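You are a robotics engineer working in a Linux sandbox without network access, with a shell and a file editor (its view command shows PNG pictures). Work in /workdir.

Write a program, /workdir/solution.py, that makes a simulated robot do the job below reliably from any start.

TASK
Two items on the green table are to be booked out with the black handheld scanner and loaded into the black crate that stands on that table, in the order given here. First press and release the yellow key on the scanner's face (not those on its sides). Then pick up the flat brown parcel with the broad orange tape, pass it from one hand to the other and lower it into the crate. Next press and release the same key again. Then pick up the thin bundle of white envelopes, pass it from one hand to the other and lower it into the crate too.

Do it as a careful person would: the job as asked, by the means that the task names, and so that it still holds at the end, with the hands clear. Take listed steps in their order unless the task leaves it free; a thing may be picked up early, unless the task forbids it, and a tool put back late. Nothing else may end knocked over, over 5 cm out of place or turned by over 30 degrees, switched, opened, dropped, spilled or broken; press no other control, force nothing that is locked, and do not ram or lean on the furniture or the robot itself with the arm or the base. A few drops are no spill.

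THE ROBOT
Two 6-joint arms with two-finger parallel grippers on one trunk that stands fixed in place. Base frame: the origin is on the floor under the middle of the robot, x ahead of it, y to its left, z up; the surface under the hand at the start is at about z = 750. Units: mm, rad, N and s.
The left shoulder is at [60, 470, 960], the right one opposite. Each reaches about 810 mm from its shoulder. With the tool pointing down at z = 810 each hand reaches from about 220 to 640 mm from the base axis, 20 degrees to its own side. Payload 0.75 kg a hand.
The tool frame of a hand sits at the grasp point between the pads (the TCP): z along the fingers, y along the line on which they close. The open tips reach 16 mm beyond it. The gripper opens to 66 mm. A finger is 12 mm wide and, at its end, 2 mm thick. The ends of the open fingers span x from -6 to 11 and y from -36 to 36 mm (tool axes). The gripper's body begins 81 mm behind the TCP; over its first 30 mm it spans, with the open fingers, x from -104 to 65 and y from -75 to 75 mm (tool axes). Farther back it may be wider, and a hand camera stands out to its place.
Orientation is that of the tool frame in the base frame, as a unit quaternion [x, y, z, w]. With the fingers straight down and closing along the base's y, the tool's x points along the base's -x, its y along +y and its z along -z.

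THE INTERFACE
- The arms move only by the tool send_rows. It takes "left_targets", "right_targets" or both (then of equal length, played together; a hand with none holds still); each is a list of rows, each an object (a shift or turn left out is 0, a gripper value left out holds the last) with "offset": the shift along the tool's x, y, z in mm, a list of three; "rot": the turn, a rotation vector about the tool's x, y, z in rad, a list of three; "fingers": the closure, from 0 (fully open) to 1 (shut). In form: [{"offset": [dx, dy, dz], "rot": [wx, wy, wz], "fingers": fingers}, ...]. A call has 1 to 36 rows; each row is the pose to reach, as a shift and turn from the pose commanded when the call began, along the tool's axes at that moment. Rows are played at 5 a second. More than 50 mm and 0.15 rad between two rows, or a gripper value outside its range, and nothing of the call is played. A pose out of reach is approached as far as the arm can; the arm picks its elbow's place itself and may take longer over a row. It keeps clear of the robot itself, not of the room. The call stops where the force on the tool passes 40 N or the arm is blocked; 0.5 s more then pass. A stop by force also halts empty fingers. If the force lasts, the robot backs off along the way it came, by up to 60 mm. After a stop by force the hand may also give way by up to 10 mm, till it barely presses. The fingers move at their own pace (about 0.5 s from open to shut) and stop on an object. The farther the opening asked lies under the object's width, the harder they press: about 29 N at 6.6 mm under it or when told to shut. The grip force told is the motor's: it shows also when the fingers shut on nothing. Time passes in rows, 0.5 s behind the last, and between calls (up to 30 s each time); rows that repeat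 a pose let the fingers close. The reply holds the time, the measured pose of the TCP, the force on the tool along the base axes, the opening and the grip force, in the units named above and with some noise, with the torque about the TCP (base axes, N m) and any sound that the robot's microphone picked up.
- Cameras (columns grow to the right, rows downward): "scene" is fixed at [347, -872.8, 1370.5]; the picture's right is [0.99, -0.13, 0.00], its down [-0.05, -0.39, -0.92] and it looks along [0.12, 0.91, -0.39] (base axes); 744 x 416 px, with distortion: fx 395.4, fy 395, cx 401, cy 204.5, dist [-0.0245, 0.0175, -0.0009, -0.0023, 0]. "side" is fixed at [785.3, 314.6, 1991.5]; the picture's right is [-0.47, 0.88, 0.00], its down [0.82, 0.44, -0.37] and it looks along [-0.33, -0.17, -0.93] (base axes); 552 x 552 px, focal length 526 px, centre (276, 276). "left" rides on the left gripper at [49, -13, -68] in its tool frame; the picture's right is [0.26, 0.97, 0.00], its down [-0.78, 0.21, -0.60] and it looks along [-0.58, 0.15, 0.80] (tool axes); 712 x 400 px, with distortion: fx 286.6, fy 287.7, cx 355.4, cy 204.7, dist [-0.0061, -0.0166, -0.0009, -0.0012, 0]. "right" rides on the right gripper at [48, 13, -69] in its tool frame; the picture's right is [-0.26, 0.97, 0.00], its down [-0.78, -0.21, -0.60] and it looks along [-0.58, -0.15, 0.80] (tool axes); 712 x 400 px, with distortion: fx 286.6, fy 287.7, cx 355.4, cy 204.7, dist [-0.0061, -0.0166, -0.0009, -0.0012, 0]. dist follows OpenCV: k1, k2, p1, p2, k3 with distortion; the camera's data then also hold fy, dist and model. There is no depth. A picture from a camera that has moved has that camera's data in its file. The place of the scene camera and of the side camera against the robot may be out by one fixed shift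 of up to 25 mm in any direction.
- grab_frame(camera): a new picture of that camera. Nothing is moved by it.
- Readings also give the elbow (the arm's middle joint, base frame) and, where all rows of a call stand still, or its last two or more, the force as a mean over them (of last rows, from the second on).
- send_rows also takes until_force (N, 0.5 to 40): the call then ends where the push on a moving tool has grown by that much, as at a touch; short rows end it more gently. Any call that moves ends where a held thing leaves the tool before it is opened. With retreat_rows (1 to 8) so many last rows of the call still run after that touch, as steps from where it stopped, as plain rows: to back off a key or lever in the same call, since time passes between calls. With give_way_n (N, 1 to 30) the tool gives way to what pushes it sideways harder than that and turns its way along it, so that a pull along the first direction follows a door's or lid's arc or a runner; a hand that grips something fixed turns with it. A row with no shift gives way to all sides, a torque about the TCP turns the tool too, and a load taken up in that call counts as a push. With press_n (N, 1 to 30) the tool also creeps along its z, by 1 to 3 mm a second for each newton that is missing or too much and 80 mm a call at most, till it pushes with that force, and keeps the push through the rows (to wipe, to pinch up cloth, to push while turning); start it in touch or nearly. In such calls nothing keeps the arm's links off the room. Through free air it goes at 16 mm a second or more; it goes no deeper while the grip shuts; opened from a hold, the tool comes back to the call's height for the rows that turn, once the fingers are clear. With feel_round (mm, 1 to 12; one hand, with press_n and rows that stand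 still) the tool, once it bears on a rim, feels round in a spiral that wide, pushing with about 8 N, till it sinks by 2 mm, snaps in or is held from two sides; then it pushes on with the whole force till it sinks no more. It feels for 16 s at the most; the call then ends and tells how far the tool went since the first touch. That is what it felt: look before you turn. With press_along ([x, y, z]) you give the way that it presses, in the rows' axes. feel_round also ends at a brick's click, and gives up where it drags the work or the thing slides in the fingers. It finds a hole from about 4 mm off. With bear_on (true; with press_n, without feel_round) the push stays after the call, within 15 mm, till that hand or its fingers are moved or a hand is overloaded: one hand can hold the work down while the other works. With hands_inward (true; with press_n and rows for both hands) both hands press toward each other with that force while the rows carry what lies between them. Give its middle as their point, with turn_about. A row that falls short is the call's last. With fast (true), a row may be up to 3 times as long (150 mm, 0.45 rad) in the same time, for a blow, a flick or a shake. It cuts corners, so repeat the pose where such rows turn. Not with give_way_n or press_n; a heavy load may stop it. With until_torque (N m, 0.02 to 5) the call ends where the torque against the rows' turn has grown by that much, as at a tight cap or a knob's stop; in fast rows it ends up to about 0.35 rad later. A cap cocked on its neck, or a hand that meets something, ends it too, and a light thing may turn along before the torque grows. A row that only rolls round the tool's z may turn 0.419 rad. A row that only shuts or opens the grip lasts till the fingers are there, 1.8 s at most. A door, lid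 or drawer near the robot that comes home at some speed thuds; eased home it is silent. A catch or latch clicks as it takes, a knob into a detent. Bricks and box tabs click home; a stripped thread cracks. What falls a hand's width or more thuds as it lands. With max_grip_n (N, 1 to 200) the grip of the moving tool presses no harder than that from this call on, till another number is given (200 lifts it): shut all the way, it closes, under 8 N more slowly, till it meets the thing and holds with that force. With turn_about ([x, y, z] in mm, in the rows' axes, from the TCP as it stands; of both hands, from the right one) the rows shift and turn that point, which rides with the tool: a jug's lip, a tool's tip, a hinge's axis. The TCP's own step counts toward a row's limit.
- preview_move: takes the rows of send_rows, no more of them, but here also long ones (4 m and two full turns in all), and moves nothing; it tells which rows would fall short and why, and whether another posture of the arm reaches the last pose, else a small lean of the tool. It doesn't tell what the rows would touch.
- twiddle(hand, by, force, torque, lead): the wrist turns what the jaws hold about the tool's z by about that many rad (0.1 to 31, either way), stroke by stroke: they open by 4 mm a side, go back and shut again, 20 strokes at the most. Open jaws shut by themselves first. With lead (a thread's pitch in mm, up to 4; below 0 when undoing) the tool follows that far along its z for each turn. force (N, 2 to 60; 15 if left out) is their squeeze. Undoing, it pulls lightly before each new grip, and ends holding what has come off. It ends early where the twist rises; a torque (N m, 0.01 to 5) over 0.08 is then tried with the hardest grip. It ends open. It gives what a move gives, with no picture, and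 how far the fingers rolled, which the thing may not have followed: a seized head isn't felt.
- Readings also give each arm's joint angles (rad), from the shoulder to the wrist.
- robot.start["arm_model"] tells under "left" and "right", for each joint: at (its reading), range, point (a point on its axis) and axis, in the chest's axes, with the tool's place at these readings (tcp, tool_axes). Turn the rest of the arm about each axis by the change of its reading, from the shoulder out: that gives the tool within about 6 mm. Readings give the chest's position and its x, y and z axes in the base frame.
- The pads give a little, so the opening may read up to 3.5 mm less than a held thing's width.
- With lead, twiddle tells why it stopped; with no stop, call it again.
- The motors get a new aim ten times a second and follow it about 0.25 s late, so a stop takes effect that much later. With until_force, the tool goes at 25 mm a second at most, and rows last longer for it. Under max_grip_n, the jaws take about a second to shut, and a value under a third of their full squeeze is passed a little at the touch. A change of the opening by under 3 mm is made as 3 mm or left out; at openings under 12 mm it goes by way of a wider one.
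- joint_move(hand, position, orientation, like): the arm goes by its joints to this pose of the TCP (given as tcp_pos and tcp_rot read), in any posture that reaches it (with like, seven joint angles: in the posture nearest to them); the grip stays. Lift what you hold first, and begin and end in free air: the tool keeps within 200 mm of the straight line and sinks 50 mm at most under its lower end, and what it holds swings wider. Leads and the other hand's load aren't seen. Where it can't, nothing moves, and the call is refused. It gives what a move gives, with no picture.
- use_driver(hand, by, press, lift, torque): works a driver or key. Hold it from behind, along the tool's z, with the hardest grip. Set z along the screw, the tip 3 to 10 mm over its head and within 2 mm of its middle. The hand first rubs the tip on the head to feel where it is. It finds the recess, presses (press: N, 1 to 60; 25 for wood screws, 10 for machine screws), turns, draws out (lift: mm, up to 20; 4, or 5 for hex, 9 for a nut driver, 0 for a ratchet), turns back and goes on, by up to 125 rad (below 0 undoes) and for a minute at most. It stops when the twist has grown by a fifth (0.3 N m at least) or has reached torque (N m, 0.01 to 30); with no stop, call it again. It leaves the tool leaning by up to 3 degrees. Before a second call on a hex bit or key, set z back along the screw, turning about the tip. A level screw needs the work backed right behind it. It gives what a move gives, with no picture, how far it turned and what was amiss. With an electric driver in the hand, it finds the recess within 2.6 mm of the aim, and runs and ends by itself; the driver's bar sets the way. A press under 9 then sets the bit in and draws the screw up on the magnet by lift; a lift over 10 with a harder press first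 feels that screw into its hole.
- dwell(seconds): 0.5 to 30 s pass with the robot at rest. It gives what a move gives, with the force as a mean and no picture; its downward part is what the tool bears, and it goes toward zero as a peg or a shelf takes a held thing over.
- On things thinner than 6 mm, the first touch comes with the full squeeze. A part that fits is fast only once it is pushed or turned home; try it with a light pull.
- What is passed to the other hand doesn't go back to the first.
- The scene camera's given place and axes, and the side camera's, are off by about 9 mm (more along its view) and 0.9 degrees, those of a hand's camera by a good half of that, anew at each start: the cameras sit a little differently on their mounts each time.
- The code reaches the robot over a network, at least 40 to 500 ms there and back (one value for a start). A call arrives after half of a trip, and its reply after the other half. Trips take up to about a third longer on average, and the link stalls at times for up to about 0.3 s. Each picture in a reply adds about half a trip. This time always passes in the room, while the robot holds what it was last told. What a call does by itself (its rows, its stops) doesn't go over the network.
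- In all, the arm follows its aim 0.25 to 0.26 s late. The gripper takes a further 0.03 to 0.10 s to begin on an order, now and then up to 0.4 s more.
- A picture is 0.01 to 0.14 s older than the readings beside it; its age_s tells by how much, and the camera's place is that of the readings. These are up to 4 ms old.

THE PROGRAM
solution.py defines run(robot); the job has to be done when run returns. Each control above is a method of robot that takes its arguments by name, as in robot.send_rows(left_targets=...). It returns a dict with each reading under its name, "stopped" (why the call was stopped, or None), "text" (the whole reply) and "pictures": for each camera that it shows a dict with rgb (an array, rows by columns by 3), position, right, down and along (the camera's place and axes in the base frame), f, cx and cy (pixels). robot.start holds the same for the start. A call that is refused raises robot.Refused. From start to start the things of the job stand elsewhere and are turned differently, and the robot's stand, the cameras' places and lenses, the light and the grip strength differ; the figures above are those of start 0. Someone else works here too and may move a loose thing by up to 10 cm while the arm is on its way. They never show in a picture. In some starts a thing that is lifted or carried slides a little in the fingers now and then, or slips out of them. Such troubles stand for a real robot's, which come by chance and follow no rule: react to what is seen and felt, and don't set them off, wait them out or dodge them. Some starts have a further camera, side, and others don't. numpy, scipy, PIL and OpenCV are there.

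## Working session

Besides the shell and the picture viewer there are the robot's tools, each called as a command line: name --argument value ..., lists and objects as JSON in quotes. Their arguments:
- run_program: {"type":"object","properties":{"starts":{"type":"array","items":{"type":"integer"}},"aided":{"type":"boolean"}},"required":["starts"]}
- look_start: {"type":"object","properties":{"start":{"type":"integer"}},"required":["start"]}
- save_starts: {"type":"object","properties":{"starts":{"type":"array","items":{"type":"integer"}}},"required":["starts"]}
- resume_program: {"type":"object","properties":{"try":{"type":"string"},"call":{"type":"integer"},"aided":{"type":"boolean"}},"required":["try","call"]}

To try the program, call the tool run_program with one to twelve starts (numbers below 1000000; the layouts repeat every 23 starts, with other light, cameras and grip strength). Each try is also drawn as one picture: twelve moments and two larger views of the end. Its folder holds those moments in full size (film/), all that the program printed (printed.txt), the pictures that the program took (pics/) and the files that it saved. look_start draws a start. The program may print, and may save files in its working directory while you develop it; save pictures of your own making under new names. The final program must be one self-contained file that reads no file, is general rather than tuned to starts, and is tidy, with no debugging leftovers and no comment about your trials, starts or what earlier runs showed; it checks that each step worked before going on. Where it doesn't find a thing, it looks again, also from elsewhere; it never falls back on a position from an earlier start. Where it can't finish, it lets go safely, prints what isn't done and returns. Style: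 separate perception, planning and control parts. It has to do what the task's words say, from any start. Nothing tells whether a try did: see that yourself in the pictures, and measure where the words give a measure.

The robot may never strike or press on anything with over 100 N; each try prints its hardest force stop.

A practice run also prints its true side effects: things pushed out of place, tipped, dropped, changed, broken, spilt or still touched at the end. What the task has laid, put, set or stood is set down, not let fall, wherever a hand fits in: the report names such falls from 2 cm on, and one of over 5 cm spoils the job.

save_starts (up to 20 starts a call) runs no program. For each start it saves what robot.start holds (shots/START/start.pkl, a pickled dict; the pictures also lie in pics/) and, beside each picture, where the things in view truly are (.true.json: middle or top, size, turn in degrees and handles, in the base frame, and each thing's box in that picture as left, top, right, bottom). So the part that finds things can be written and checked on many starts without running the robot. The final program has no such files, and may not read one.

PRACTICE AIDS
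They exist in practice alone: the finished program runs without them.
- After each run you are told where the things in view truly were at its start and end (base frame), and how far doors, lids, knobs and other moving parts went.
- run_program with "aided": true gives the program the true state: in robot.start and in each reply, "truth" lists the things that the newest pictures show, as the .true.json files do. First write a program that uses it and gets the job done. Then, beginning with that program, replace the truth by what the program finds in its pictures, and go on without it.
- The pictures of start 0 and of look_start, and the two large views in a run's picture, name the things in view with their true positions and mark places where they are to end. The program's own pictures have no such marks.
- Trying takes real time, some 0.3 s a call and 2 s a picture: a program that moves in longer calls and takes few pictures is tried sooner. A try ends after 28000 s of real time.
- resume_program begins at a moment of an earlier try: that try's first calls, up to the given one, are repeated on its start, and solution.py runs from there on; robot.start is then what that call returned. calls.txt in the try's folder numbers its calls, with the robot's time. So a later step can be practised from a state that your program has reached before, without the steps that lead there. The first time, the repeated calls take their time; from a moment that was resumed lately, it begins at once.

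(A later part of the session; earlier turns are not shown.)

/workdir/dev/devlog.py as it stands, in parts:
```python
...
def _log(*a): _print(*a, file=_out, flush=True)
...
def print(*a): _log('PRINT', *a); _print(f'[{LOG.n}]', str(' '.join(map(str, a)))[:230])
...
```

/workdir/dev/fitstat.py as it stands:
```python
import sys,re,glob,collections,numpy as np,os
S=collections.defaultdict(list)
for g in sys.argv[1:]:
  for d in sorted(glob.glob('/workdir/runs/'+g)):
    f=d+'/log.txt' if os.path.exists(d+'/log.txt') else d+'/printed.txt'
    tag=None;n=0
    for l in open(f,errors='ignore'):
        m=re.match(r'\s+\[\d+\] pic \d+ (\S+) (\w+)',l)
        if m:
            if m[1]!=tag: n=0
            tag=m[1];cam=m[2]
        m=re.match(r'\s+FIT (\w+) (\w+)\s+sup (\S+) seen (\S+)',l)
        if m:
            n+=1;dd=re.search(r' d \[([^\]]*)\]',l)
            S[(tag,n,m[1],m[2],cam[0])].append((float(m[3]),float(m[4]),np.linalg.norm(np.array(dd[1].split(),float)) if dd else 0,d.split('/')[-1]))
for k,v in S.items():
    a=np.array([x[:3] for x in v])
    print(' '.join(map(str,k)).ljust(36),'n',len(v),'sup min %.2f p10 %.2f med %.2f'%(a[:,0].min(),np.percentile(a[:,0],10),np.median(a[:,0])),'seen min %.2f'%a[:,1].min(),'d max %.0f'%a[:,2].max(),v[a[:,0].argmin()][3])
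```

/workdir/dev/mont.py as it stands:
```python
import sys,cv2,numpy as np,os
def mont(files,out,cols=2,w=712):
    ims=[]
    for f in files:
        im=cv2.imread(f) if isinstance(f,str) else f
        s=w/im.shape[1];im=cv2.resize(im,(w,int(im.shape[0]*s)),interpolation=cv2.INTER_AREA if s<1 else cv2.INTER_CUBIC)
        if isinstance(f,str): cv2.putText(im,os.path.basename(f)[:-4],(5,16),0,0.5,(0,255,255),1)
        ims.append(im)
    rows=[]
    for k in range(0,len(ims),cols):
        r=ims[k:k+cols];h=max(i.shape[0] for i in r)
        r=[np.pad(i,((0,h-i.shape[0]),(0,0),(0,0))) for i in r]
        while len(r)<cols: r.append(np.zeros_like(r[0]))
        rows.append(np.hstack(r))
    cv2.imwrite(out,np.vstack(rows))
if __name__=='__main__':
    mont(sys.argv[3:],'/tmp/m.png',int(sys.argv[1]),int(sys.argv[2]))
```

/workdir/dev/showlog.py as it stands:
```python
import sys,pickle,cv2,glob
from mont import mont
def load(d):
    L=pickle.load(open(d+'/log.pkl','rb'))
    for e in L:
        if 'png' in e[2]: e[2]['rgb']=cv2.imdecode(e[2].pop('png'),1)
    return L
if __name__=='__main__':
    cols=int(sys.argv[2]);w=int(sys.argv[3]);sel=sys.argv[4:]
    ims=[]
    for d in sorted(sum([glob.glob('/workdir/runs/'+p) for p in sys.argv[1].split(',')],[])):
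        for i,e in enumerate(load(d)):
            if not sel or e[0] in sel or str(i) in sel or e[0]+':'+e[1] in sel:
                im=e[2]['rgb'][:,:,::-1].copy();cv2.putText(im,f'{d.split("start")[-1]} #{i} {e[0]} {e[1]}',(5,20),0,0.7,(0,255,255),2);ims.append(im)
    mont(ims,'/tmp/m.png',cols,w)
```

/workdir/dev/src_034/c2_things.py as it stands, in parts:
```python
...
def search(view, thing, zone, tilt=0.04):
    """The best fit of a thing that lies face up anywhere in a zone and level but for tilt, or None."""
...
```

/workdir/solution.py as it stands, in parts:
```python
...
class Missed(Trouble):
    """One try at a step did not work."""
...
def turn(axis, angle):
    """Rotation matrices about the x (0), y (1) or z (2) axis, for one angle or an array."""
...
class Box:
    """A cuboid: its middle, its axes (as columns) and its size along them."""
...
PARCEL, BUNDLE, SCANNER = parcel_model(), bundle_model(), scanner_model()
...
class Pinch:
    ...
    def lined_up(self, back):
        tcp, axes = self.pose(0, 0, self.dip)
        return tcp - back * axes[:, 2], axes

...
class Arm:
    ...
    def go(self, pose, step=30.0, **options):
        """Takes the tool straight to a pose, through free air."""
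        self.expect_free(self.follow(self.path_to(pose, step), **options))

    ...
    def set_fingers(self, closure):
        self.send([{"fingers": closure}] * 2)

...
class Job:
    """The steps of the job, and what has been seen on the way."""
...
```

run_program --starts '[4002,4014,4015,4016,4017,4018,4019,4020,4021,4022,4023,4024]'

```text
start 4002: the program ran to its end; ended at 246 s after 121 calls; force stops 0; side effects: none; picture: runs/036_start4002/film.png
truly, at the start (base frame, mm): front scan key middle [460.0, -139.0, 770.0], slid to -0.0 (shut 0.0, open 1.0); orange-taped parcel middle [380.0, -350.0, 890.0], turned -90.0 degrees; upper black crate middle [646.0, 295.0, 901.0], turned -31.0 degrees; bundle of envelopes middle [666.0, -120.0, 848.0], turned 0.0 degrees; small upright parcel middle [380.0, -350.0, 812.0], turned -90.0 degrees; big parcel middle [658.0, -388.0, 988.0], turned -66.0 degrees
truly, at the end (base frame, mm): front scan key middle [460.0, -139.0, 770.0], slid to -0.0 (shut 0.0, open 1.0); orange-taped parcel middle [651.0, 284.0, 772.0], turned -6.0 degrees; upper black crate middle [646.0, 295.0, 901.0], turned -31.0 degrees; bundle of envelopes middle [715.0, 263.0, 794.0], turned 173.0 degrees; big parcel middle [658.0, -388.0, 988.0], turned -66.0 degrees
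truly, parts that move: front scan key slides from 0 (shut) to 1 (open) mm: -0 at the start, -0 to 1.2 on the way, -0 at the end; left scan key slides from 0 (shut) to 1 (open) mm: -0 at the start, -0 to -0 on the way, -0 at the end; right scan key slides from 0 (shut) to 1 (open) mm: -0 at the start, -0 to -0 on the way, -0 at the end; scanner power key slides from 0 (shut) to 1 (open) mm: -0 at the start, -0 to -0 on the way, -0 at the end

start 4014: the program ran to its end; ended at 277 s after 121 calls; force stops 0; side effects: none; picture: runs/036_start4014/film.png
truly, at the start (base frame, mm): front scan key middle [410.0, -189.0, 770.0], slid to -0.0 (shut 0.0, open 1.0); orange-taped parcel middle [330.0, -400.0, 890.0], turned -90.0 degrees; upper black crate middle [525.0, 228.0, 901.0], turned -162.0 degrees; bundle of envelopes middle [616.0, -170.0, 848.0], turned 0.0 degrees; big parcel middle [608.0, -438.0, 988.0], turned -66.0 degrees; small upright parcel middle [330.0, -400.0, 812.0], turned -90.0 degrees; square parcel middle [596.0, -424.0, 839.0], turned -60.0 degrees
truly, at the end (base frame, mm): front scan key middle [410.0, -189.0, 770.0], slid to -0.0 (shut 0.0, open 1.0); orange-taped parcel middle [602.0, 228.0, 772.0], turned 17.0 degrees; upper black crate middle [525.0, 228.0, 901.0], turned -162.0 degrees; bundle of envelopes middle [558.0, 226.0, 794.0], turned -164.0 degrees; big parcel middle [608.0, -438.0, 988.0], turned -66.0 degrees
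truly, parts that move: front scan key slides from 0 (shut) to 1 (open) mm: -0 at the start, -0 to 1.2 on the way, -0 at the end; left scan key slides from 0 (shut) to 1 (open) mm: -0 at the start, -0 to -0 on the way, -0 at the end; right scan key slides from 0 (shut) to 1 (open) mm: -0 at the start, -0 to -0 on the way, -0 at the end; scanner power key slides from 0 (shut) to 1 (open) mm: -0 at the start, -0 to -0 on the way, -0 at the end

start 4015: the program ran to its end; ended at 252 s after 125 calls; force stops 0; side effects: none; picture: runs/036_start4015/film.png
truly, at the start (base frame, mm): front scan key middle [460.0, -139.0, 770.0], slid to -0.0 (shut 0.0, open 1.0); orange-taped parcel middle [380.0, -350.0, 890.0], turned -90.0 degrees; upper black crate middle [677.0, 257.0, 901.0], turned -168.0 degrees; bundle of envelopes middle [666.0, -120.0, 848.0], turned 0.0 degrees; small upright parcel middle [380.0, -350.0, 812.0], turned -90.0 degrees; big parcel middle [658.0, -388.0, 988.0], turned -66.0 degrees
truly, at the end (base frame, mm): front scan key middle [460.0, -139.0, 770.0], slid to -0.0 (shut 0.0, open 1.0); orange-taped parcel middle [677.0, 257.0, 772.0], turned -9.0 degrees; upper black crate middle [677.0, 257.0, 901.0], turned -168.0 degrees; bundle of envelopes middle [733.0, 246.0, 794.0], turned 171.0 degrees; big parcel middle [658.0, -388.0, 988.0], turned -66.0 degrees
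truly, parts that move: front scan key slides from 0 (shut) to 1 (open) mm: -0 at the start, -0 to 1.2 on the way, -0 at the end; left scan key slides from 0 (shut) to 1 (open) mm: -0 at the start, -0 to -0 on the way, -0 at the end; right scan key slides from 0 (shut) to 1 (open) mm: -0 at the start, -0 to -0 on the way, -0 at the end; scanner power key slides from 0 (shut) to 1 (open) mm: -0 at the start, -0 to -0 on the way, -0 at the end

start 4016: the program ran to its end; ended at 265 s after 122 calls; force stops 0; side effects: none; picture: runs/036_start4016/film.png
truly, at the start (base frame, mm): front scan key middle [460.0, -139.0, 770.0], slid to -0.0 (shut 0.0, open 1.0); orange-taped parcel middle [380.0, -350.0, 890.0], turned -90.0 degrees; upper black crate middle [489.0, 225.0, 901.0], turned 176.0 degrees; bundle of envelopes middle [666.0, -120.0, 848.0], turned 0.0 degrees; small upright parcel middle [380.0, -350.0, 812.0], turned -90.0 degrees; big parcel middle [658.0, -388.0, 988.0], turned -66.0 degrees
truly, at the end (base frame, mm): front scan key middle [460.0, -139.0, 770.0], slid to -0.0 (shut 0.0, open 1.0); orange-taped parcel middle [523.0, 239.0, 772.0], turned 18.0 degrees; upper black crate middle [489.0, 225.0, 901.0], turned 176.0 degrees; bundle of envelopes middle [585.0, 246.0, 794.0], turned -162.0 degrees; big parcel middle [658.0, -388.0, 988.0], turned -66.0 degrees
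truly, parts that move: front scan key slides from 0 (shut) to 1 (open) mm: -0 at the start, -0 to 1.2 on the way, -0 at the end; left scan key slides from 0 (shut) to 1 (open) mm: -0 at the start, -0 to -0 on the way, -0 at the end; right scan key slides from 0 (shut) to 1 (open) mm: -0 at the start, -0 to -0 on the way, -0 at the end; scanner power key slides from 0 (shut) to 1 (open) mm: -0 at the start, -0 to -0 on the way, -0 at the end

start 4017: the program ran to its end; ended at 254 s after 127 calls; force stops 0; side effects: none; picture: runs/036_start4017/film.png
truly, at the start (base frame, mm): front scan key middle [410.0, -89.0, 770.0], slid to -0.0 (shut 0.0, open 1.0); orange-taped parcel middle [330.0, -300.0, 890.0], turned -90.0 degrees; upper black crate middle [601.0, 360.0, 901.0], turned 158.0 degrees; bundle of envelopes middle [616.0, -70.0, 848.0], turned 0.0 degrees; big parcel middle [608.0, -338.0, 988.0], turned -66.0 degrees; small upright parcel middle [330.0, -300.0, 812.0], turned -90.0 degrees
truly, at the end (base frame, mm): front scan key middle [410.0, -89.0, 770.0], slid to -0.0 (shut 0.0, open 1.0); orange-taped parcel middle [624.0, 324.0, 772.0], turned -14.0 degrees; upper black crate middle [601.0, 360.0, 901.0], turned 158.0 degrees; bundle of envelopes middle [679.0, 274.0, 794.0], turned 158.0 degrees; big parcel middle [608.0, -338.0, 988.0], turned -66.0 degrees
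truly, parts that move: front scan key slides from 0 (shut) to 1 (open) mm: -0 at the start, -0 to 1.2 on the way, -0 at the end; left scan key slides from 0 (shut) to 1 (open) mm: -0 at the start, -0 to -0 on the way, -0 at the end; right scan key slides from 0 (shut) to 1 (open) mm: -0 at the start, -0 to -0 on the way, -0 at the end; scanner power key slides from 0 (shut) to 1 (open) mm: -0 at the start, -0 to -0 on the way, -0 at the end

start 4018: the program ran to its end; ended at 261 s after 120 calls; force stops 0; side effects: none; picture: runs/036_start4018/film.png
truly, at the start (base frame, mm): front scan key middle [460.0, -139.0, 770.0], slid to -0.0 (shut 0.0, open 1.0); orange-taped parcel middle [380.0, -350.0, 890.0], turned -90.0 degrees; upper black crate middle [635.0, 310.0, 901.0], turned 107.0 degrees; bundle of envelopes middle [666.0, -120.0, 848.0], turned 0.0 degrees; small upright parcel middle [380.0, -350.0, 812.0], turned -90.0 degrees; big parcel middle [658.0, -388.0, 988.0], turned -66.0 degrees
truly, at the end (base frame, mm): front scan key middle [460.0, -139.0, 770.0], slid to -0.0 (shut 0.0, open 1.0); orange-taped parcel middle [580.0, 321.0, 772.0], turned -76.0 degrees; upper black crate middle [635.0, 310.0, 901.0], turned 107.0 degrees; bundle of envelopes middle [616.0, 269.0, 794.0], turned 104.0 degrees; big parcel middle [658.0, -388.0, 988.0], turned -66.0 degrees
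truly, parts that move: front scan key slides from 0 (shut) to 1 (open) mm: -0 at the start, -0 to 1.2 on the way, -0 at the end; left scan key slides from 0 (shut) to 1 (open) mm: -0 at the start, -0 to -0 on the way, -0 at the end; right scan key slides from 0 (shut) to 1 (open) mm: -0 at the start, -0 to -0 on the way, -0 at the end; scanner power key slides from 0 (shut) to 1 (open) mm: -0 at the start, -0 to -0 on the way, -0 at the end

start 4019: the program ran to its end; ended at 243 s after 121 calls; force stops 0; side effects: none; picture: runs/036_start4019/film.png
truly, at the start (base frame, mm): front scan key middle [460.0, -189.0, 770.0], slid to -0.0 (shut 0.0, open 1.0); orange-taped parcel middle [380.0, -400.0, 890.0], turned -90.0 degrees; upper black crate middle [521.0, 275.0, 901.0], turned -178.0 degrees; bundle of envelopes middle [666.0, -170.0, 848.0], turned 0.0 degrees; small upright parcel middle [380.0, -400.0, 812.0], turned -90.0 degrees; big parcel middle [658.0, -438.0, 988.0], turned -66.0 degrees
truly, at the end (base frame, mm): front scan key middle [460.0, -189.0, 770.0], slid to -0.0 (shut 0.0, open 1.0); orange-taped parcel middle [571.0, 269.0, 772.0], turned 21.0 degrees; upper black crate middle [521.0, 275.0, 901.0], turned -177.0 degrees; bundle of envelopes middle [625.0, 303.0, 794.0], turned -162.0 degrees; big parcel middle [658.0, -438.0, 988.0], turned -66.0 degrees
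truly, parts that move: front scan key slides from 0 (shut) to 1 (open) mm: -0 at the start, -0 to 1.2 on the way, -0 at the end; left scan key slides from 0 (shut) to 1 (open) mm: -0 at the start, -0 to -0 on the way, -0 at the end; right scan key slides from 0 (shut) to 1 (open) mm: -0 at the start, -0 to -0 on the way, -0 at the end; scanner power key slides from 0 (shut) to 1 (open) mm: -0 at the start, -0 to -0 on the way, -0 at the end

start 4020: the program ran to its end; ended at 257 s after 122 calls; force stops 0; side effects: none; picture: runs/036_start4020/film.png
truly, at the start (base frame, mm): front scan key middle [460.0, -139.0, 770.0], slid to -0.0 (shut 0.0, open 1.0); orange-taped parcel middle [380.0, -350.0, 890.0], turned -90.0 degrees; upper black crate middle [552.0, 323.0, 901.0], turned -103.0 degrees; bundle of envelopes middle [666.0, -120.0, 848.0], turned 0.0 degrees; small upright parcel middle [380.0, -350.0, 812.0], turned -90.0 degrees; big parcel middle [658.0, -388.0, 988.0], turned -66.0 degrees
truly, at the end (base frame, mm): front scan key middle [460.0, -139.0, 770.0], slid to -0.0 (shut 0.0, open 1.0); orange-taped parcel middle [555.0, 279.0, 772.0], turned -94.0 degrees; upper black crate middle [552.0, 323.0, 901.0], turned -103.0 degrees; bundle of envelopes middle [548.0, 387.0, 793.0], turned -93.0 degrees; big parcel middle [658.0, -388.0, 988.0], turned -66.0 degrees
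truly, parts that move: front scan key slides from 0 (shut) to 1 (open) mm: -0 at the start, -0 to 1.1 on the way, -0 at the end; left scan key slides from 0 (shut) to 1 (open) mm: -0 at the start, -0 to -0 on the way, -0 at the end; right scan key slides from 0 (shut) to 1 (open) mm: -0 at the start, -0 to -0 on the way, -0 at the end; scanner power key slides from 0 (shut) to 1 (open) mm: -0 at the start, -0 to -0 on the way, -0 at the end

start 4021: the program ran to its end; ended at 249 s after 121 calls; force stops 0; side effects: none; picture: runs/036_start4021/film.png
truly, at the start (base frame, mm): front scan key middle [460.0, -189.0, 770.0], slid to -0.0 (shut 0.0, open 1.0); orange-taped parcel middle [380.0, -400.0, 890.0], turned -90.0 degrees; upper black crate middle [608.0, 316.0, 901.0], turned -169.0 degrees; bundle of envelopes middle [666.0, -170.0, 848.0], turned 0.0 degrees; small upright parcel middle [380.0, -400.0, 812.0], turned -90.0 degrees; big parcel middle [658.0, -438.0, 988.0], turned -66.0 degrees
truly, at the end (base frame, mm): front scan key middle [460.0, -189.0, 770.0], slid to -0.0 (shut 0.0, open 1.0); orange-taped parcel middle [664.0, 304.0, 772.0], turned 5.0 degrees; upper black crate middle [608.0, 316.0, 901.0], turned -169.0 degrees; bundle of envelopes middle [725.0, 293.0, 794.0], turned -175.0 degrees; big parcel middle [658.0, -438.0, 988.0], turned -66.0 degrees
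truly, parts that move: front scan key slides from 0 (shut) to 1 (open) mm: -0 at the start, -0 to 1.2 on the way, -0 at the end; left scan key slides from 0 (shut) to 1 (open) mm: -0 at the start, -0 to -0 on the way, -0 at the end; right scan key slides from 0 (shut) to 1 (open) mm: -0 at the start, -0 to -0 on the way, -0 at the end; scanner power key slides from 0 (shut) to 1 (open) mm: -0 at the start, -0 to -0 on the way, -0 at the end

start 4022: the program ran to its end; ended at 254 s after 122 calls; force stops 0; side effects: none; picture: runs/036_start4022/film.png
truly, at the start (base frame, mm): front scan key middle [460.0, -189.0, 770.0], slid to -0.0 (shut 0.0, open 1.0); orange-taped parcel middle [380.0, -400.0, 890.0], turned -90.0 degrees; upper black crate middle [500.0, 176.0, 901.0], turned -3.0 degrees; bundle of envelopes middle [666.0, -170.0, 848.0], turned 0.0 degrees; small upright parcel middle [380.0, -400.0, 812.0], turned -90.0 degrees; big parcel middle [658.0, -438.0, 988.0], turned -66.0 degrees
truly, at the end (base frame, mm): front scan key middle [460.0, -189.0, 770.0], slid to -0.0 (shut 0.0, open 1.0); orange-taped parcel middle [560.0, 183.0, 772.0], turned -1.0 degrees; upper black crate middle [500.0, 176.0, 901.0], turned -3.0 degrees; bundle of envelopes middle [615.0, 153.0, 794.0], turned 177.0 degrees; big parcel middle [658.0, -438.0, 988.0], turned -66.0 degrees
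truly, parts that move: front scan key slides from 0 (shut) to 1 (open) mm: -0 at the start, -0 to 1.2 on the way, -0 at the end; left scan key slides from 0 (shut) to 1 (open) mm: -0 at the start, -0 to -0 on the way, -0 at the end; right scan key slides from 0 (shut) to 1 (open) mm: -0 at the start, -0 to -0 on the way, -0 at the end; scanner power key slides from 0 (shut) to 1 (open) mm: -0 at the start, -0 to -0 on the way, -0 at the end

start 4023: the program ran to its end; ended at 278 s after 124 calls; force stops 0; side effects: none; picture: runs/036_start4023/film.png
truly, at the start (base frame, mm): front scan key middle [460.0, -139.0, 770.0], slid to -0.0 (shut 0.0, open 1.0); orange-taped parcel middle [380.0, -350.0, 890.0], turned -90.0 degrees; upper black crate middle [606.0, 356.0, 901.0], turned 173.0 degrees; bundle of envelopes middle [666.0, -120.0, 848.0], turned 0.0 degrees; small upright parcel middle [380.0, -350.0, 812.0], turned -90.0 degrees; big parcel middle [658.0, -388.0, 988.0], turned -66.0 degrees
truly, at the end (base frame, mm): front scan key middle [460.0, -139.0, 770.0], slid to -0.0 (shut 0.0, open 1.0); orange-taped parcel middle [640.0, 329.0, 772.0], turned 11.0 degrees; upper black crate middle [606.0, 356.0, 901.0], turned 173.0 degrees; bundle of envelopes middle [710.0, 334.0, 794.0], turned 175.0 degrees; big parcel middle [658.0, -388.0, 988.0], turned -66.0 degrees
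truly, parts that move: front scan key slides from 0 (shut) to 1 (open) mm: -0 at the start, -0 to 1.2 on the way, -0 at the end; left scan key slides from 0 (shut) to 1 (open) mm: -0 at the start, -0 to -0 on the way, -0 at the end; right scan key slides from 0 (shut) to 1 (open) mm: -0 at the start, -0 to -0 on the way, -0 at the end; scanner power key slides from 0 (shut) to 1 (open) mm: -0 at the start, -0 to -0 on the way, -0 at the end

start 4024: the program ran to its end; ended at 247 s after 124 calls; force stops 0; side effects: none; picture: runs/036_start4024/film.png
truly, at the start (base frame, mm): front scan key middle [460.0, -139.0, 770.0], slid to -0.0 (shut 0.0, open 1.0); orange-taped parcel middle [380.0, -350.0, 890.0], turned -90.0 degrees; upper black crate middle [622.0, 318.0, 901.0], turned 111.0 degrees; bundle of envelopes middle [666.0, -120.0, 848.0], turned 0.0 degrees; small upright parcel middle [380.0, -350.0, 812.0], turned -90.0 degrees; big parcel middle [658.0, -388.0, 988.0], turned -66.0 degrees
truly, at the end (base frame, mm): front scan key middle [460.0, -139.0, 770.0], slid to -0.0 (shut 0.0, open 1.0); orange-taped parcel middle [614.0, 316.0, 772.0], turned -69.0 degrees; upper black crate middle [622.0, 318.0, 901.0], turned 111.0 degrees; bundle of envelopes middle [654.0, 268.0, 794.0], turned 111.0 degrees; big parcel middle [658.0, -388.0, 988.0], turned -66.0 degrees
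truly, parts that move: front scan key slides from 0 (shut) to 1 (open) mm: -0 at the start, -0 to 1.2 on the way, -0 at the end; left scan key slides from 0 (shut) to 1 (open) mm: -0 at the start, -0 to -0 on the way, -0 at the end; right scan key slides from 0 (shut) to 1 (open) mm: -0 at the start, -0 to -0 on the way, -0 at the end; scanner power key slides from 0 (shut) to 1 (open) mm: -0 at the start, -0 to -0 on the way, -0 at the end
```

```bash
cd /workdir/dev; python audit.py '036_*'; python fitstat.py '036_*' | grep -E "pick_up|close_on|hand_over|sight"; ls ../runs | grep ^015
```

```text
036_start4002 | clk 1,1 | touch1
036_start4014 | clk 1,1 | touch1
036_start4015 | clk 1,1 | touch2
036_start4016 | clk 1,1 | touch2
036_start4017 | clk 1,1 | touch2
036_start4018 | clk 1,1,1 | touch2
036_start4019 | clk 1,1 | touch1
036_start4020 | clk 1,1 | touch2
036_start4021 | clk 1,1 | touch2
036_start4022 | clk 1,1 | touch2
036_start4023 | clk 1,1 | touch2
036_start4024 | clk 1,1 | touch2
sightings.s 1 search front r         n 24 sup min 0.92 p10 0.99 med 1.00 seen min 0.75 d max 0 036_start4024
sightings.p 1 search orange r        n 12 sup min 0.83 p10 0.84 med 0.85 seen min 0.72 d max 0 036_start4002
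pick_up.p 1 fit_near orange r        n 12 sup min 0.64 p10 0.69 med 0.76 seen min 0.72 d max 62 036_start4021
pick_up.p 2 fit_near orange r        n 12 sup min 0.73 p10 0.74 med 0.77 seen min 0.88 d max 4 036_start4017
close_on.p 1 fit_near orange r       n 12 sup min 0.59 p10 0.62 med 0.69 seen min 0.58 d max 14 036_start4020
hand_over.p 1 fit_near orange l      n 12 sup min 0.72 p10 0.72 med 0.77 seen min 0.81 d max 34 036_start4016
hand_over.p 2 fit_near orange l      n 12 sup min 0.65 p10 0.67 med 0.69 seen min 0.80 d max 12 036_start4021
close_on.p 1 fit_near orange l       n 12 sup min 0.68 p10 0.68 med 0.76 seen min 0.58 d max 15 036_start4014
sightings.e 1 search bundle r        n 12 sup min 0.85 p10 0.87 med 0.89 seen min 0.64 d max 0 036_start4024
pick_up.e 1 fit_near bundle r        n 12 sup min 0.94 p10 0.96 med 0.96 seen min 0.46 d max 80 036_start4002
pick_up.e 2 fit_near bundle r        n 12 sup min 0.94 p10 0.94 med 0.95 seen min 0.87 d max 5 036_start4014
close_on.e 1 fit_near bundle r       n 12 sup min 0.92 p10 0.94 med 0.96 seen min 0.56 d max 9 036_start4016
hand_over.e 1 fit_near bundle l      n 12 sup min 0.68 p10 0.69 med 0.73 seen min 0.81 d max 39 036_start4021
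hand_over.e 2 fit_near bundle l      n 12 sup min 0.70 p10 0.71 med 0.76 seen min 0.74 d max 12 036_start4002
close_on.e 1 fit_near bundle l       n 12 sup min 0.31 p10 0.40 med 0.90 seen min 0.62 d max 5 036_start4014
sightings.e 2 search bundle r        n 2 sup min 0.51 p10 0.51 med 0.53 seen min 0.38 d max 0 036_start4017
sightings.e 3 search bundle r        n 2 sup min 0.97 p10 0.97 med 0.97 seen min 0.99 d max 0 036_start4017
015_start1
015_start2
```

View /workdir/runs/036_start4020/film.png

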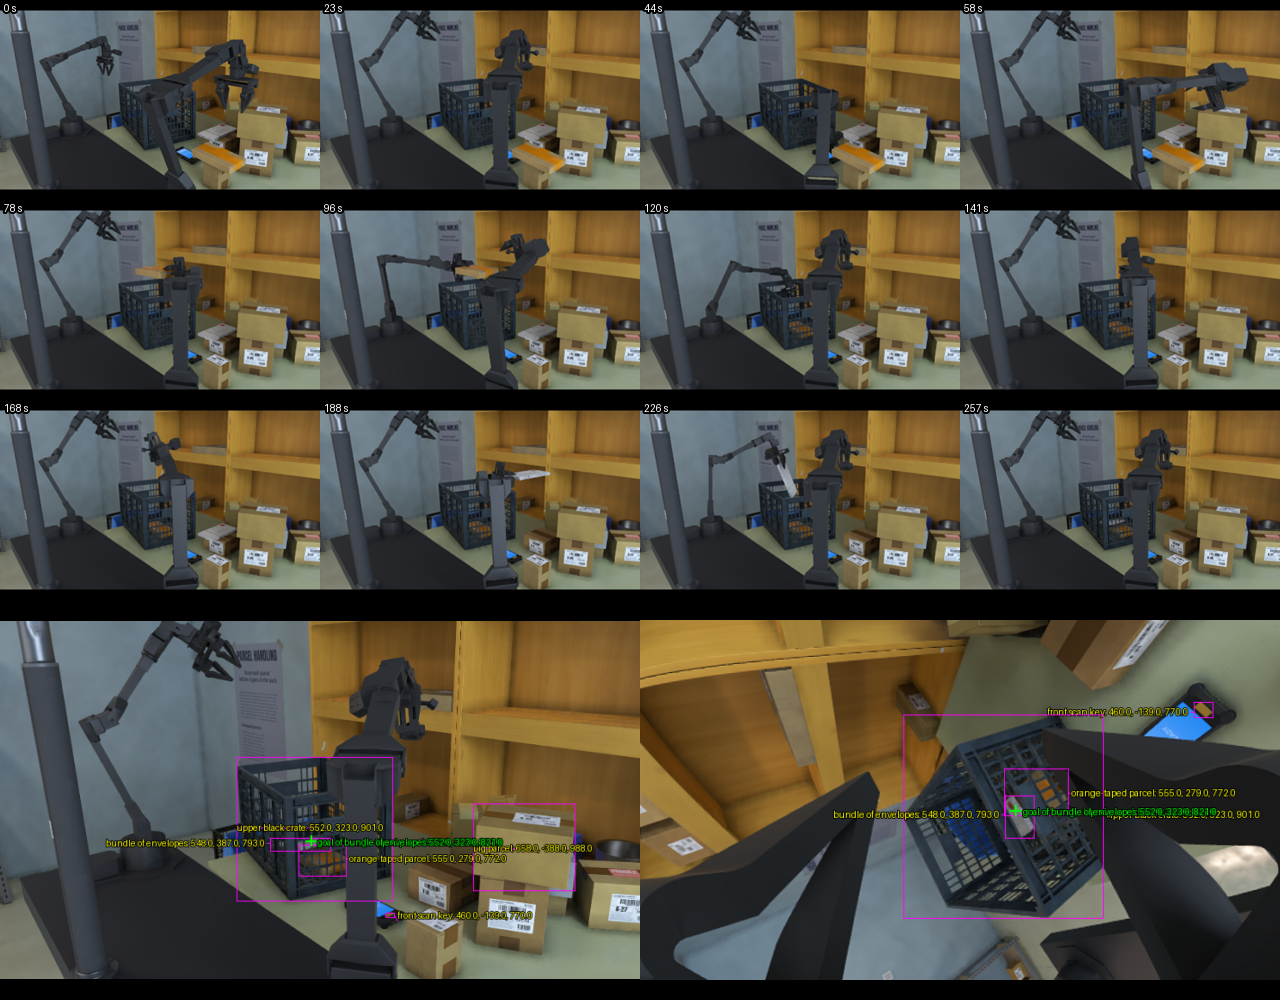

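```bash
cd /workdir/dev; python - <<'E'
import glob,re,numpy as np
np.set_printoptions(precision=0,suppress=True)
vec=lambda s:np.array([float(x) for x in re.findall(r'-?\d+\.?\d*',s)])
for d in sorted(glob.glob('/workdir/runs/03[3-6]_*')):
    T=open(d+'/log.txt').read().splitlines();out=[];rest=None;hs=set()
    for i,l in enumerate(T):
        if 'pic' in l and 'hand_over' in l:
            k=l.split()[3]
            if k in hs: continue
            hs.add(k);f=T[i+1]
            out.append(f"H{k[-1]} yaw{(int(re.search(r'yaw (-?\d+)',f)[1]))%180-90:3d} up{vec(re.search(r'up \[(.*?)\]',f)[1])[1]:3.0f}")
        if 'PLAN down' in l: rest=vec(re.search(r'rest \[(.*?)\]',l)[1]);ry=int(re.search(r'\] (-?\d+) touch',l)[1])
        if 'pic' in l and 'seen_in_crate' in l and rest is not None:
            f=T[i+1];c=vec(re.search(r'\[(.*?)\]',f)[1]);y=int(re.search(r'yaw (-?\d+)',f)[1])
            out.append(f"R {np.linalg.norm((c-rest)[:2]):3.0f} {(y-ry+90)%180-90:3d}");rest=None
    print(d[-4:],' '.join(out))
E
for s in 1 2; do echo == $s; grep -n -E "PRINT|heard|stopped|moved" ../runs/015_start$s/log.txt | cut -c1-190| tail -12; done
```

```text
1001 Hp yaw -2 up  6 R  25  -1 He yaw -2 up  4 R  32  -1
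1002 Hp yaw  0 up  0 R   4  -1 He yaw -2 up -1 R  35   3
1003 Hp yaw  0 up -8 R  25   3 He yaw  1 up -7 R  41   1
1004 Hp yaw  3 up  4 R  27  -1 He yaw  2 up  3 R  55  -5
1005 Hp yaw -1 up  8 R  25  -1 He yaw -1 up  6 R  53  -1
1006 Hp yaw -2 up -3 R  13   0 He yaw -3 up -3 R  36  -1
1007 Hp yaw -2 up  1 R  12  -1 He yaw -4 up  0 R  44   2
1008 Hp yaw  1 up  1 R  22   1 He yaw  1 up -1 R  55   3
1009 Hp yaw  1 up -8 R  18  -1 He yaw  2 up -5 R  47  -2
1010 Hp yaw  1 up  1 R  16   1 He yaw  0 up  2 R  41   3
1011 Hp yaw  2 up -2 R  11  -1 He yaw  1 up -2 R  45   0
1012 Hp yaw -5 up -8 R  35  -2 He yaw -7 up -6 R  61   4
2013 Hp yaw -2 up  6 R  31  -1 He yaw -2 up  5 R  22  -1
2014 Hp yaw -4 up -1 R  16   0 He yaw -1 up -2 R  28  -2
2015 Hp yaw  1 up -8 R  27   2 He yaw  1 up -7 R  61   3
2016 Hp yaw  2 up  3 R  32   0 He yaw  3 up  2 R  57   1
2017 Hp yaw -1 up 11 R  19  -1
2018 Hp yaw -1 up -5 R  11  -1 He yaw -6 up -1 R  45  -3
2019 Hp yaw -2 up  2 R   9   2 He yaw  2 up  2 R  43   3
2020 Hp yaw  0 up -1 R  28   2 He yaw  4 up  0 R  49   3
2021 Hp yaw  1 up -7 R  38   1 He yaw  0 up -5 R  61  -2
2022 Hp yaw  2 up  4 R  21   0 He yaw  1 up  2 R  54   0
2023 Hp yaw  2 up -3 R  15   0 He yaw  1 up -2 R  41   1
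2024 Hp yaw -5 up -8 R  18  -2 He yaw -6 up -6 R  57   2
2991 Hp yaw -5 up  1 R  22  -3 He yaw -4 up  0 R  48  -2
2992 Hp yaw -3 up -5 R  13   0 He yaw -3 up -3 R  24   2
2993 Hp yaw  1 up  5 R  30   0 He yaw  2 up  3 R  59   1
2994 Hp yaw  0 up  4 R  15  -2 He yaw  0 up  2 R  41   1
2995 Hp yaw  0 up -2 R  26   1 He yaw -1 up -3 R 162 -87
2996 Hp yaw -4 up -1 R  32   4 He yaw -1 up -3 R  21   4
2997 Hp yaw -4 up  1 R  17  -1 He yaw -8 up  0 R  23  -2
2998 Hp yaw -4 up  2 R  34   0 He yaw -3 up  2 R  60   3
2999 Hp yaw -1 up  2 R  14  -1 He yaw -1 up  1 R  42   0
3000 Hp yaw  1 up  2 R  23   4 He yaw  1 up  3 R  48   3
3001 Hp yaw -1 up -1 R  31   0 He yaw  1 up -2 R  44   2
3006 Hp yaw -1 up  9 R  20  -2 He yaw  0 up  6 R  56  -1
4002 Hp yaw -4 up -6 R  34   2 He yaw -5 up -5 R  58   3
4014 Hp yaw -1 up  6 R  29  -1 He yaw -1 up  3 R  18  -1
4015 Hp yaw -1 up -2 R  16  -2 He yaw  0 up -2 R  27  -2
4016 Hp yaw  2 up -9 R  23   2 He yaw  1 up -7 R  54   1
4017 Hp yaw  2 up  3 R  21   1 He yaw  2 up  3 R  51   3
4018 Hp yaw  0 up  8 R  22  -2 He yaw  0 up  7 R  45   0
4019 Hp yaw -2 up -5 R   6  -2 He yaw -3 up -4 R  40  -5
4020 Hp yaw -1 up -1 R  11  -1 He yaw  0 up -1 R  23   1
4021 Hp yaw -2 up  0 R  24   1 He yaw  2 up  0 R  55   3
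4022 Hp yaw  0 up -8 R  22  -1 He yaw  0 up -6 R  55  -1
4023 Hp yaw  1 up  2 R  22   0 He yaw  2 up  2 R  44   4
4024 Hp yaw  1 up -3 R  10   0 He yaw  1 up -2 R  46   1
== 1
== 2grep: ../runs/015_start1/log.txt: No such file or directory
grep: ../runs/015_start2/log.txt: No such file or directory
```

```bash
cd /workdir/dev; grep -n "PLAN down" ../runs/035_start2995/log.txt | cut -c1-200; tail -22 ../runs/035_start2995/log.txt | cut -c1-200; python tc2.py 035_start2995:seen_in_crate.e/l,seen_in_crate.p/l; ls ../runs/035_start2995/film
```

```text
60:      PLAN down rest [606.6 143.6 771.5] -41 touch [617.1 134.6 909.1] finish [559.8 183.9 875.5] q [  5.1   7.    9.8   1.5   8.7 -18.4]
134:      PLAN down rest [638.3 189.7 763. ] -1 touch [643.8 189.6 918.9] finish [572.  190.5 887. ] q [ 5.4  7.4  8.8 -3.5 10.1 -9.4]
[102] 200.6 hand_over.e send_ r p=[340.6, -151.9, 1230.0] F=[11.6, 7.6, 4.1] w=65.8 
[103] 202.0 hand_over.e send_ r p=[341.4, -213.9, 1300.5] F=[-11.0, -1.4, -9.7] w=65.8 
      PLAN down rest [638.3 189.7 763. ] -1 touch [643.8 189.6 918.9] finish [572.  190.5 887. ] q [ 5.4  7.4  8.8 -3.5 10.1 -9.4]
[104] 207.8 set_down.e send_ l p=[409.8, 164.7, 1333.0] F=[2.1, -2.2, -4.6] w=13.2 
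[105] 213.6 recheck_crate.e send_ r p=[459.7, -213.4, 1264.5] F=[-8.6, -7.5, -8.6] w=65.8 
  [106] pic 28 recheck_crate.e right
      FIT fit_near upper  sup 0.86 seen 0.73 [638.9 149.2 901.9] yaw -1 up [ 0.1 -0.1] d [-3.4 -4.9  0.5]
[107] 218.1 set_down.e send_ l p=[646.1, 189.9, 965.7] F=[-2.9, 1.1, 2.9] w=13.2 
[108] 219.3 guide_down.e send_ l p=[643.1, 189.2, 940.6] F=[5.7, -3.0, 6.9] w=13.2 
[109] 222.3 guide_down.e send_ l p=[646.2, 186.9, 917.7] F=[0.0, -0.5, -1.1] w=14.4 {'stopped': "stopped in row 11 (left hand): the force on the tool changed by as much as was asked; the commanded pos
[110] 223.7 guide_down.e send_ l p=[646.2, 186.9, 917.7] F=[4.2, -3.6, -0.2] w=65.5 
[111] 226.1 guide_down.e send_ l p=[578.2, 186.7, 901.5] F=[-19.6, 11.5, -2.1] w=65.5 
[112] 228.1 guide_down.e send_ l p=[570.1, 191.4, 967.0] F=[2.0, -0.3, -8.2] w=65.5 
[113] 229.2 set_down.e joint l p=[550.5, 153.6, 1014.8] F=[3.3, -1.3, -5.5] w=65.5 
[114] 232.2 set_down.e send_ l p=[410.6, 164.3, 1331.9] F=[7.9, -7.3, 8.5] w=65.5 
[115] 236.5 seen_in_crate.e send_ l p=[452.5, 113.5, 1165.5] F=[-11.4, 19.7, -13.5] w=65.5 
  [116] pic 29 seen_in_crate.e left
      FIT search bundle sup 0.49 seen 0.57 [494.1 263.1 811.7] yaw -88 up [-0.4  3.3]
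[117] 239.0 seen_in_crate.e send_ l p=[452.2, 184.6, 1205.9] F=[12.6, -19.0, 11.9] w=65.5 
  [118] pic 30 seen_in_crate.e left
      FIT search bundle sup 0.83 seen 0.99 [699.  214.9 800.6] yaw -176 up [6.1 4.6]
[119] 246.3 put_in_crate.e send_ l p=[335.0, 369.9, 1378.3] F=[7.8, -3.4, 10.9] w=65.5 
00_0s.png
01_21s.png
02_36s.png
03_55s.png
04_72s.png
05_93s.png
06_106s.png
07_138s.png
08_166s.png
09_196s.png
10_219s.png
11_246s.png
```

View /tmp/m.png

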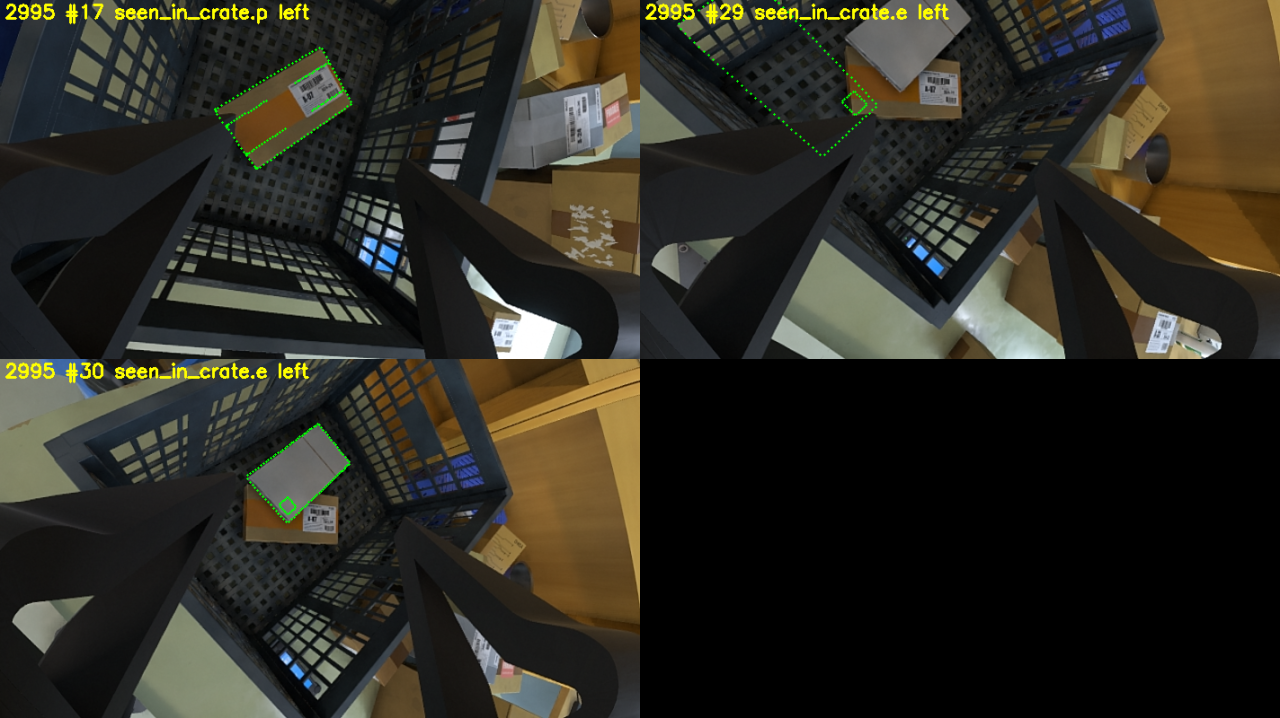

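```bash
cd /workdir/runs; ls 015_start1 015_start2; wc -l 015_start*/printed.txt; grep -n -i -E "thud|lost|left the tool|leaves" 015_start*/printed.txt | cut -c1-260 | head
```

```text
015_start1:
calls.txt
film
film.png
log.pkl
pics
printed.txt
solution.py

015_start2:
calls.txt
film
film.png
log.pkl
pics
printed.txt
solution.py
  144 015_start1/printed.txt
   82 015_start2/printed.txt
  226 total
015_start2/printed.txt:80:[55] 121.7 set_down.p send_ l p=[574.5, 236.3, 1082.9] F=[4.4, -3.0, -4.2] w=0.0 {'stopped': 'stopped in row 6 (left hand): the held thing left the tool; the commanded pose is now the measured one', 'heard': 'thud'}
015_start2/printed.txt:82:Not done: the left arm was stopped: stopped in row 6 (left hand): the held thing left the tool; the commanded pose is now the measured one
```

```bash
cd /workdir/runs; tail -22 015_start2/printed.txt | cut -c1-230; grep -n "def set_down" -A32 015_start2/solution.py | sed -n '/def set_down(self/,$p' | head -50
```

```text
[40] 97.8 hand_over.p send_ l p=[340.1, 146.3, 1285.3] F=[1.9, 1.6, 6.0] w=66.0 
  [41] pic 19 hand_over.p left
      FIT fit_near orange sup 0.67 seen 0.84 [ 334.3   -6.4 1224.5] yaw 86 up [-0.6 -4.1] d [-7.2 -2.9  3.9] err [ -6.7  -3.4 -18.5]
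[42] 99.8 hand_over.p send_ l p=[341.6, 131.6, 1236.3] F=[1.6, 2.0, 5.5] w=66.0 
  [43] pic 20 hand_over.p left
      FIT fit_near orange sup 0.80 seen 0.79 [ 331.1  -10.6 1226.9] yaw 86 up [-1.3 -4.1] d [-3.2 -4.3  2.4] err [ -9.9  -7.6 -16.1]
[44] 102.5 hand_over.p send_ l p=[334.4, 61.9, 1235.8] F=[-9.5, 8.3, -5.4] w=66.0 
  [45] pic 21 hand_over.p left
[46] 104.5 hand_over.p send_ l p=[334.6, 61.3, 1236.2] F=[-8.9, 8.6, -0.1] w=29.6 
[47] 105.8 hand_over.p send_ r p=[338.5, -72.1, 1237.9] F=[4.0, 0.7, 0.2] w=65.6 
[48] 107.3 hand_over.p send_ r p=[337.4, -132.1, 1237.5] F=[12.8, 8.2, 4.0] w=65.6 
[49] 108.8 hand_over.p send_ r p=[335.5, -193.1, 1308.1] F=[-11.8, -1.6, -10.8] w=65.6 
  [50] pic 22 hand_over.p right
  [51] pic 23 hand_over.p left
[52] 113.4 hand_over.p send_ r p=[259.4, -338.5, 1202.4] F=[3.8, 1.5, -5.3] w=65.6 
      PLAN down rest [592.7 244.2 771.5] 20 touch [605.7 248.8 909.1] finish [515.7 216.7 844.4] q [ 5.4  5.8 11.9 -5.4 10.2 26.6]
[53] 119.3 set_down.p send_ l p=[523.9, 241.7, 1206.7] F=[-14.1, 6.9, -11.1] w=29.9 
      moved orange-taped [342.0, -4.0, 1243.0] -> [572.0, 224.0, 1162.0] -23.0 41 [1082.0, 1242.0]
  [54] pic 24 set_down.p left
[55] 121.7 set_down.p send_ l p=[574.5, 236.3, 1082.9] F=[4.4, -3.0, -4.2] w=0.0 {'stopped': 'stopped in row 6 (left hand): the held thing left the tool; the commanded pose is now the measured one', 'heard': 'thud'}
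      moved orange-taped [573.0, 225.0, 1163.0] -> [612.0, 278.0, 772.0] -42.0 0 [756.0, 787.0]
Not done: the left arm was stopped: stopped in row 6 (left hand): the held thing left the tool; the commanded pose is now the measured one
1111:    def set_down(self, thing):
1112-        arm = self.left
1113-        plan = plan_set_down(arm.q, self.crate, thing.size, thing.depth, self.contents, [])
1114-        arm.travel(plan.route[:3])
1115-        arm.look()
1116-        self.expect_held(arm, thing)
1117-        arm.travel(plan.route[2:])
1118-        arm.look()
1119-        tcp, axes = plan.touch
1120-        arm.line(tcp + 25 * UP, axes, step=8)
1121-        arm.line(tcp - 25 * UP, axes, step=4, until_force=9)
1122-        arm.look()
1123-        arm.set_fingers(0)
1124-        arm.line(*plan.finish, step=10)
1125-        arm.look()
1126-        arm.line(*plan.clear, step=10)
1127-        out, _ = plan_route("left", [arm.q, plan.route[3], plan.route[2]], crate_walls(self.crate))
1128-        arm.travel(out)
1129-        arm.look()
1130-        arm.transit(CRATE_LOOKOUTS["left"][0])
1131-        fit = search(arm.look(), thing, Box(self.crate.centre - 120 * UP, self.crate.axes, self.crate.size * [1.2, 1.2, 0.3]))
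1132-        self.contents.append(Box(fit.centre, fit.axes, thing.size) if fit and fit.support > 0.7 else plan.resting)
1133-
1134-    def do(self):
1135-        self.find_crate(self.right)
1136-        self.crate = self.find_crate(self.left)
1137-        for thing in (PARCEL, BUNDLE):
1138-            self.press_key()
1139-            self.pick_up(thing)
1140-            self.hand_over(thing)
1141-            self.set_down(thing)
1142-
1143-
```

View /workdir/runs/015_start2/film.png

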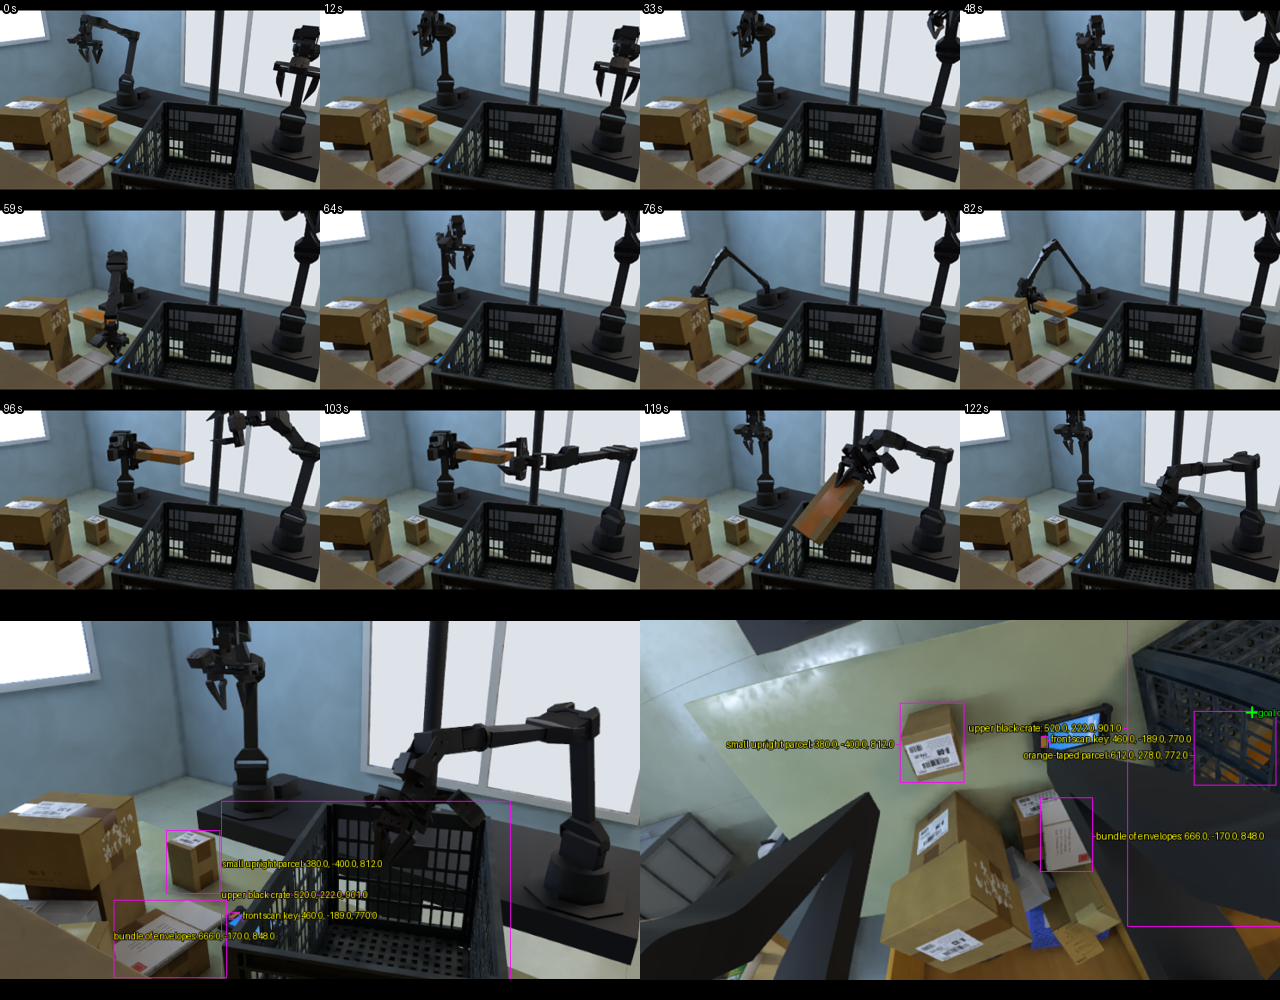

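```bash
cd /workdir/dev; cat build.sh; cat > t_fault.py <<'E'

# ---- test only: the program's own beliefs are spoilt once each ----
_once = set()
def first(k):
    if k in _once: return False
    _once.add(k); _log('      FAULT', k); return True
_sight = Job.sightings
def sightings(self, thing):
    for fit in _sight(self, thing):
        if thing is SCANNER and first('s'): fit = replace(fit, centre=fit.centre + [-70, -65, 0])
        if thing is PARCEL and first('p'): fit = replace(fit, centre=fit.centre + [10, 95, 0])
        yield fit
Job.sightings = sightings
_sd = Job.set_down
def set_down(self, thing):
    if first('crate'):
        d, s = np.array([-45, 70, 0.]), turn(2, 0.2)
        self.crate = Box(self.crate.centre + d, s @ self.crate.axes, self.crate.size)
        w = self.crate_as_watched; self.crate_as_watched = replace(w, centre=w.centre + d, axes=s @ w.axes)
    _log('      BELIEF crate', self.crate.centre, np.degrees(self.crate.yaw))
    return _sd(self, thing)
Job.set_down = set_down
_co = close_on
def close_on(arm, pinch, least):
    if arm.side == 'left' and pinch.thing is BUNDLE and first('short'):
        arm.go(pinch.lined_up(65), step=20); arm.set_fingers(1); arm.set_fingers(0)
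        raise Missed('test miss')
    return _co(arm, pinch, least)
_gd = guide_down
def guide_down(arm, plan):
    if arm.width < 20 and first('drop'):
        arm.set_fingers(0); arm.set_fingers(1); raise Missed('test drop')
    return _gd(arm, plan)
E
./build.sh devlog.py t_fault.py; tail -5 ../solution.py
```

```text
#!/bin/bash
# build.sh [extra parts] -> /workdir/solution.py
cd /workdir/dev; cat src/[a-f]*.py "$@" > /workdir/solution.py
_gd = guide_down
def guide_down(arm, plan):
    if arm.width < 20 and first('drop'):
        arm.set_fingers(0); arm.set_fingers(1); raise Missed('test drop')
    return _gd(arm, plan)
```

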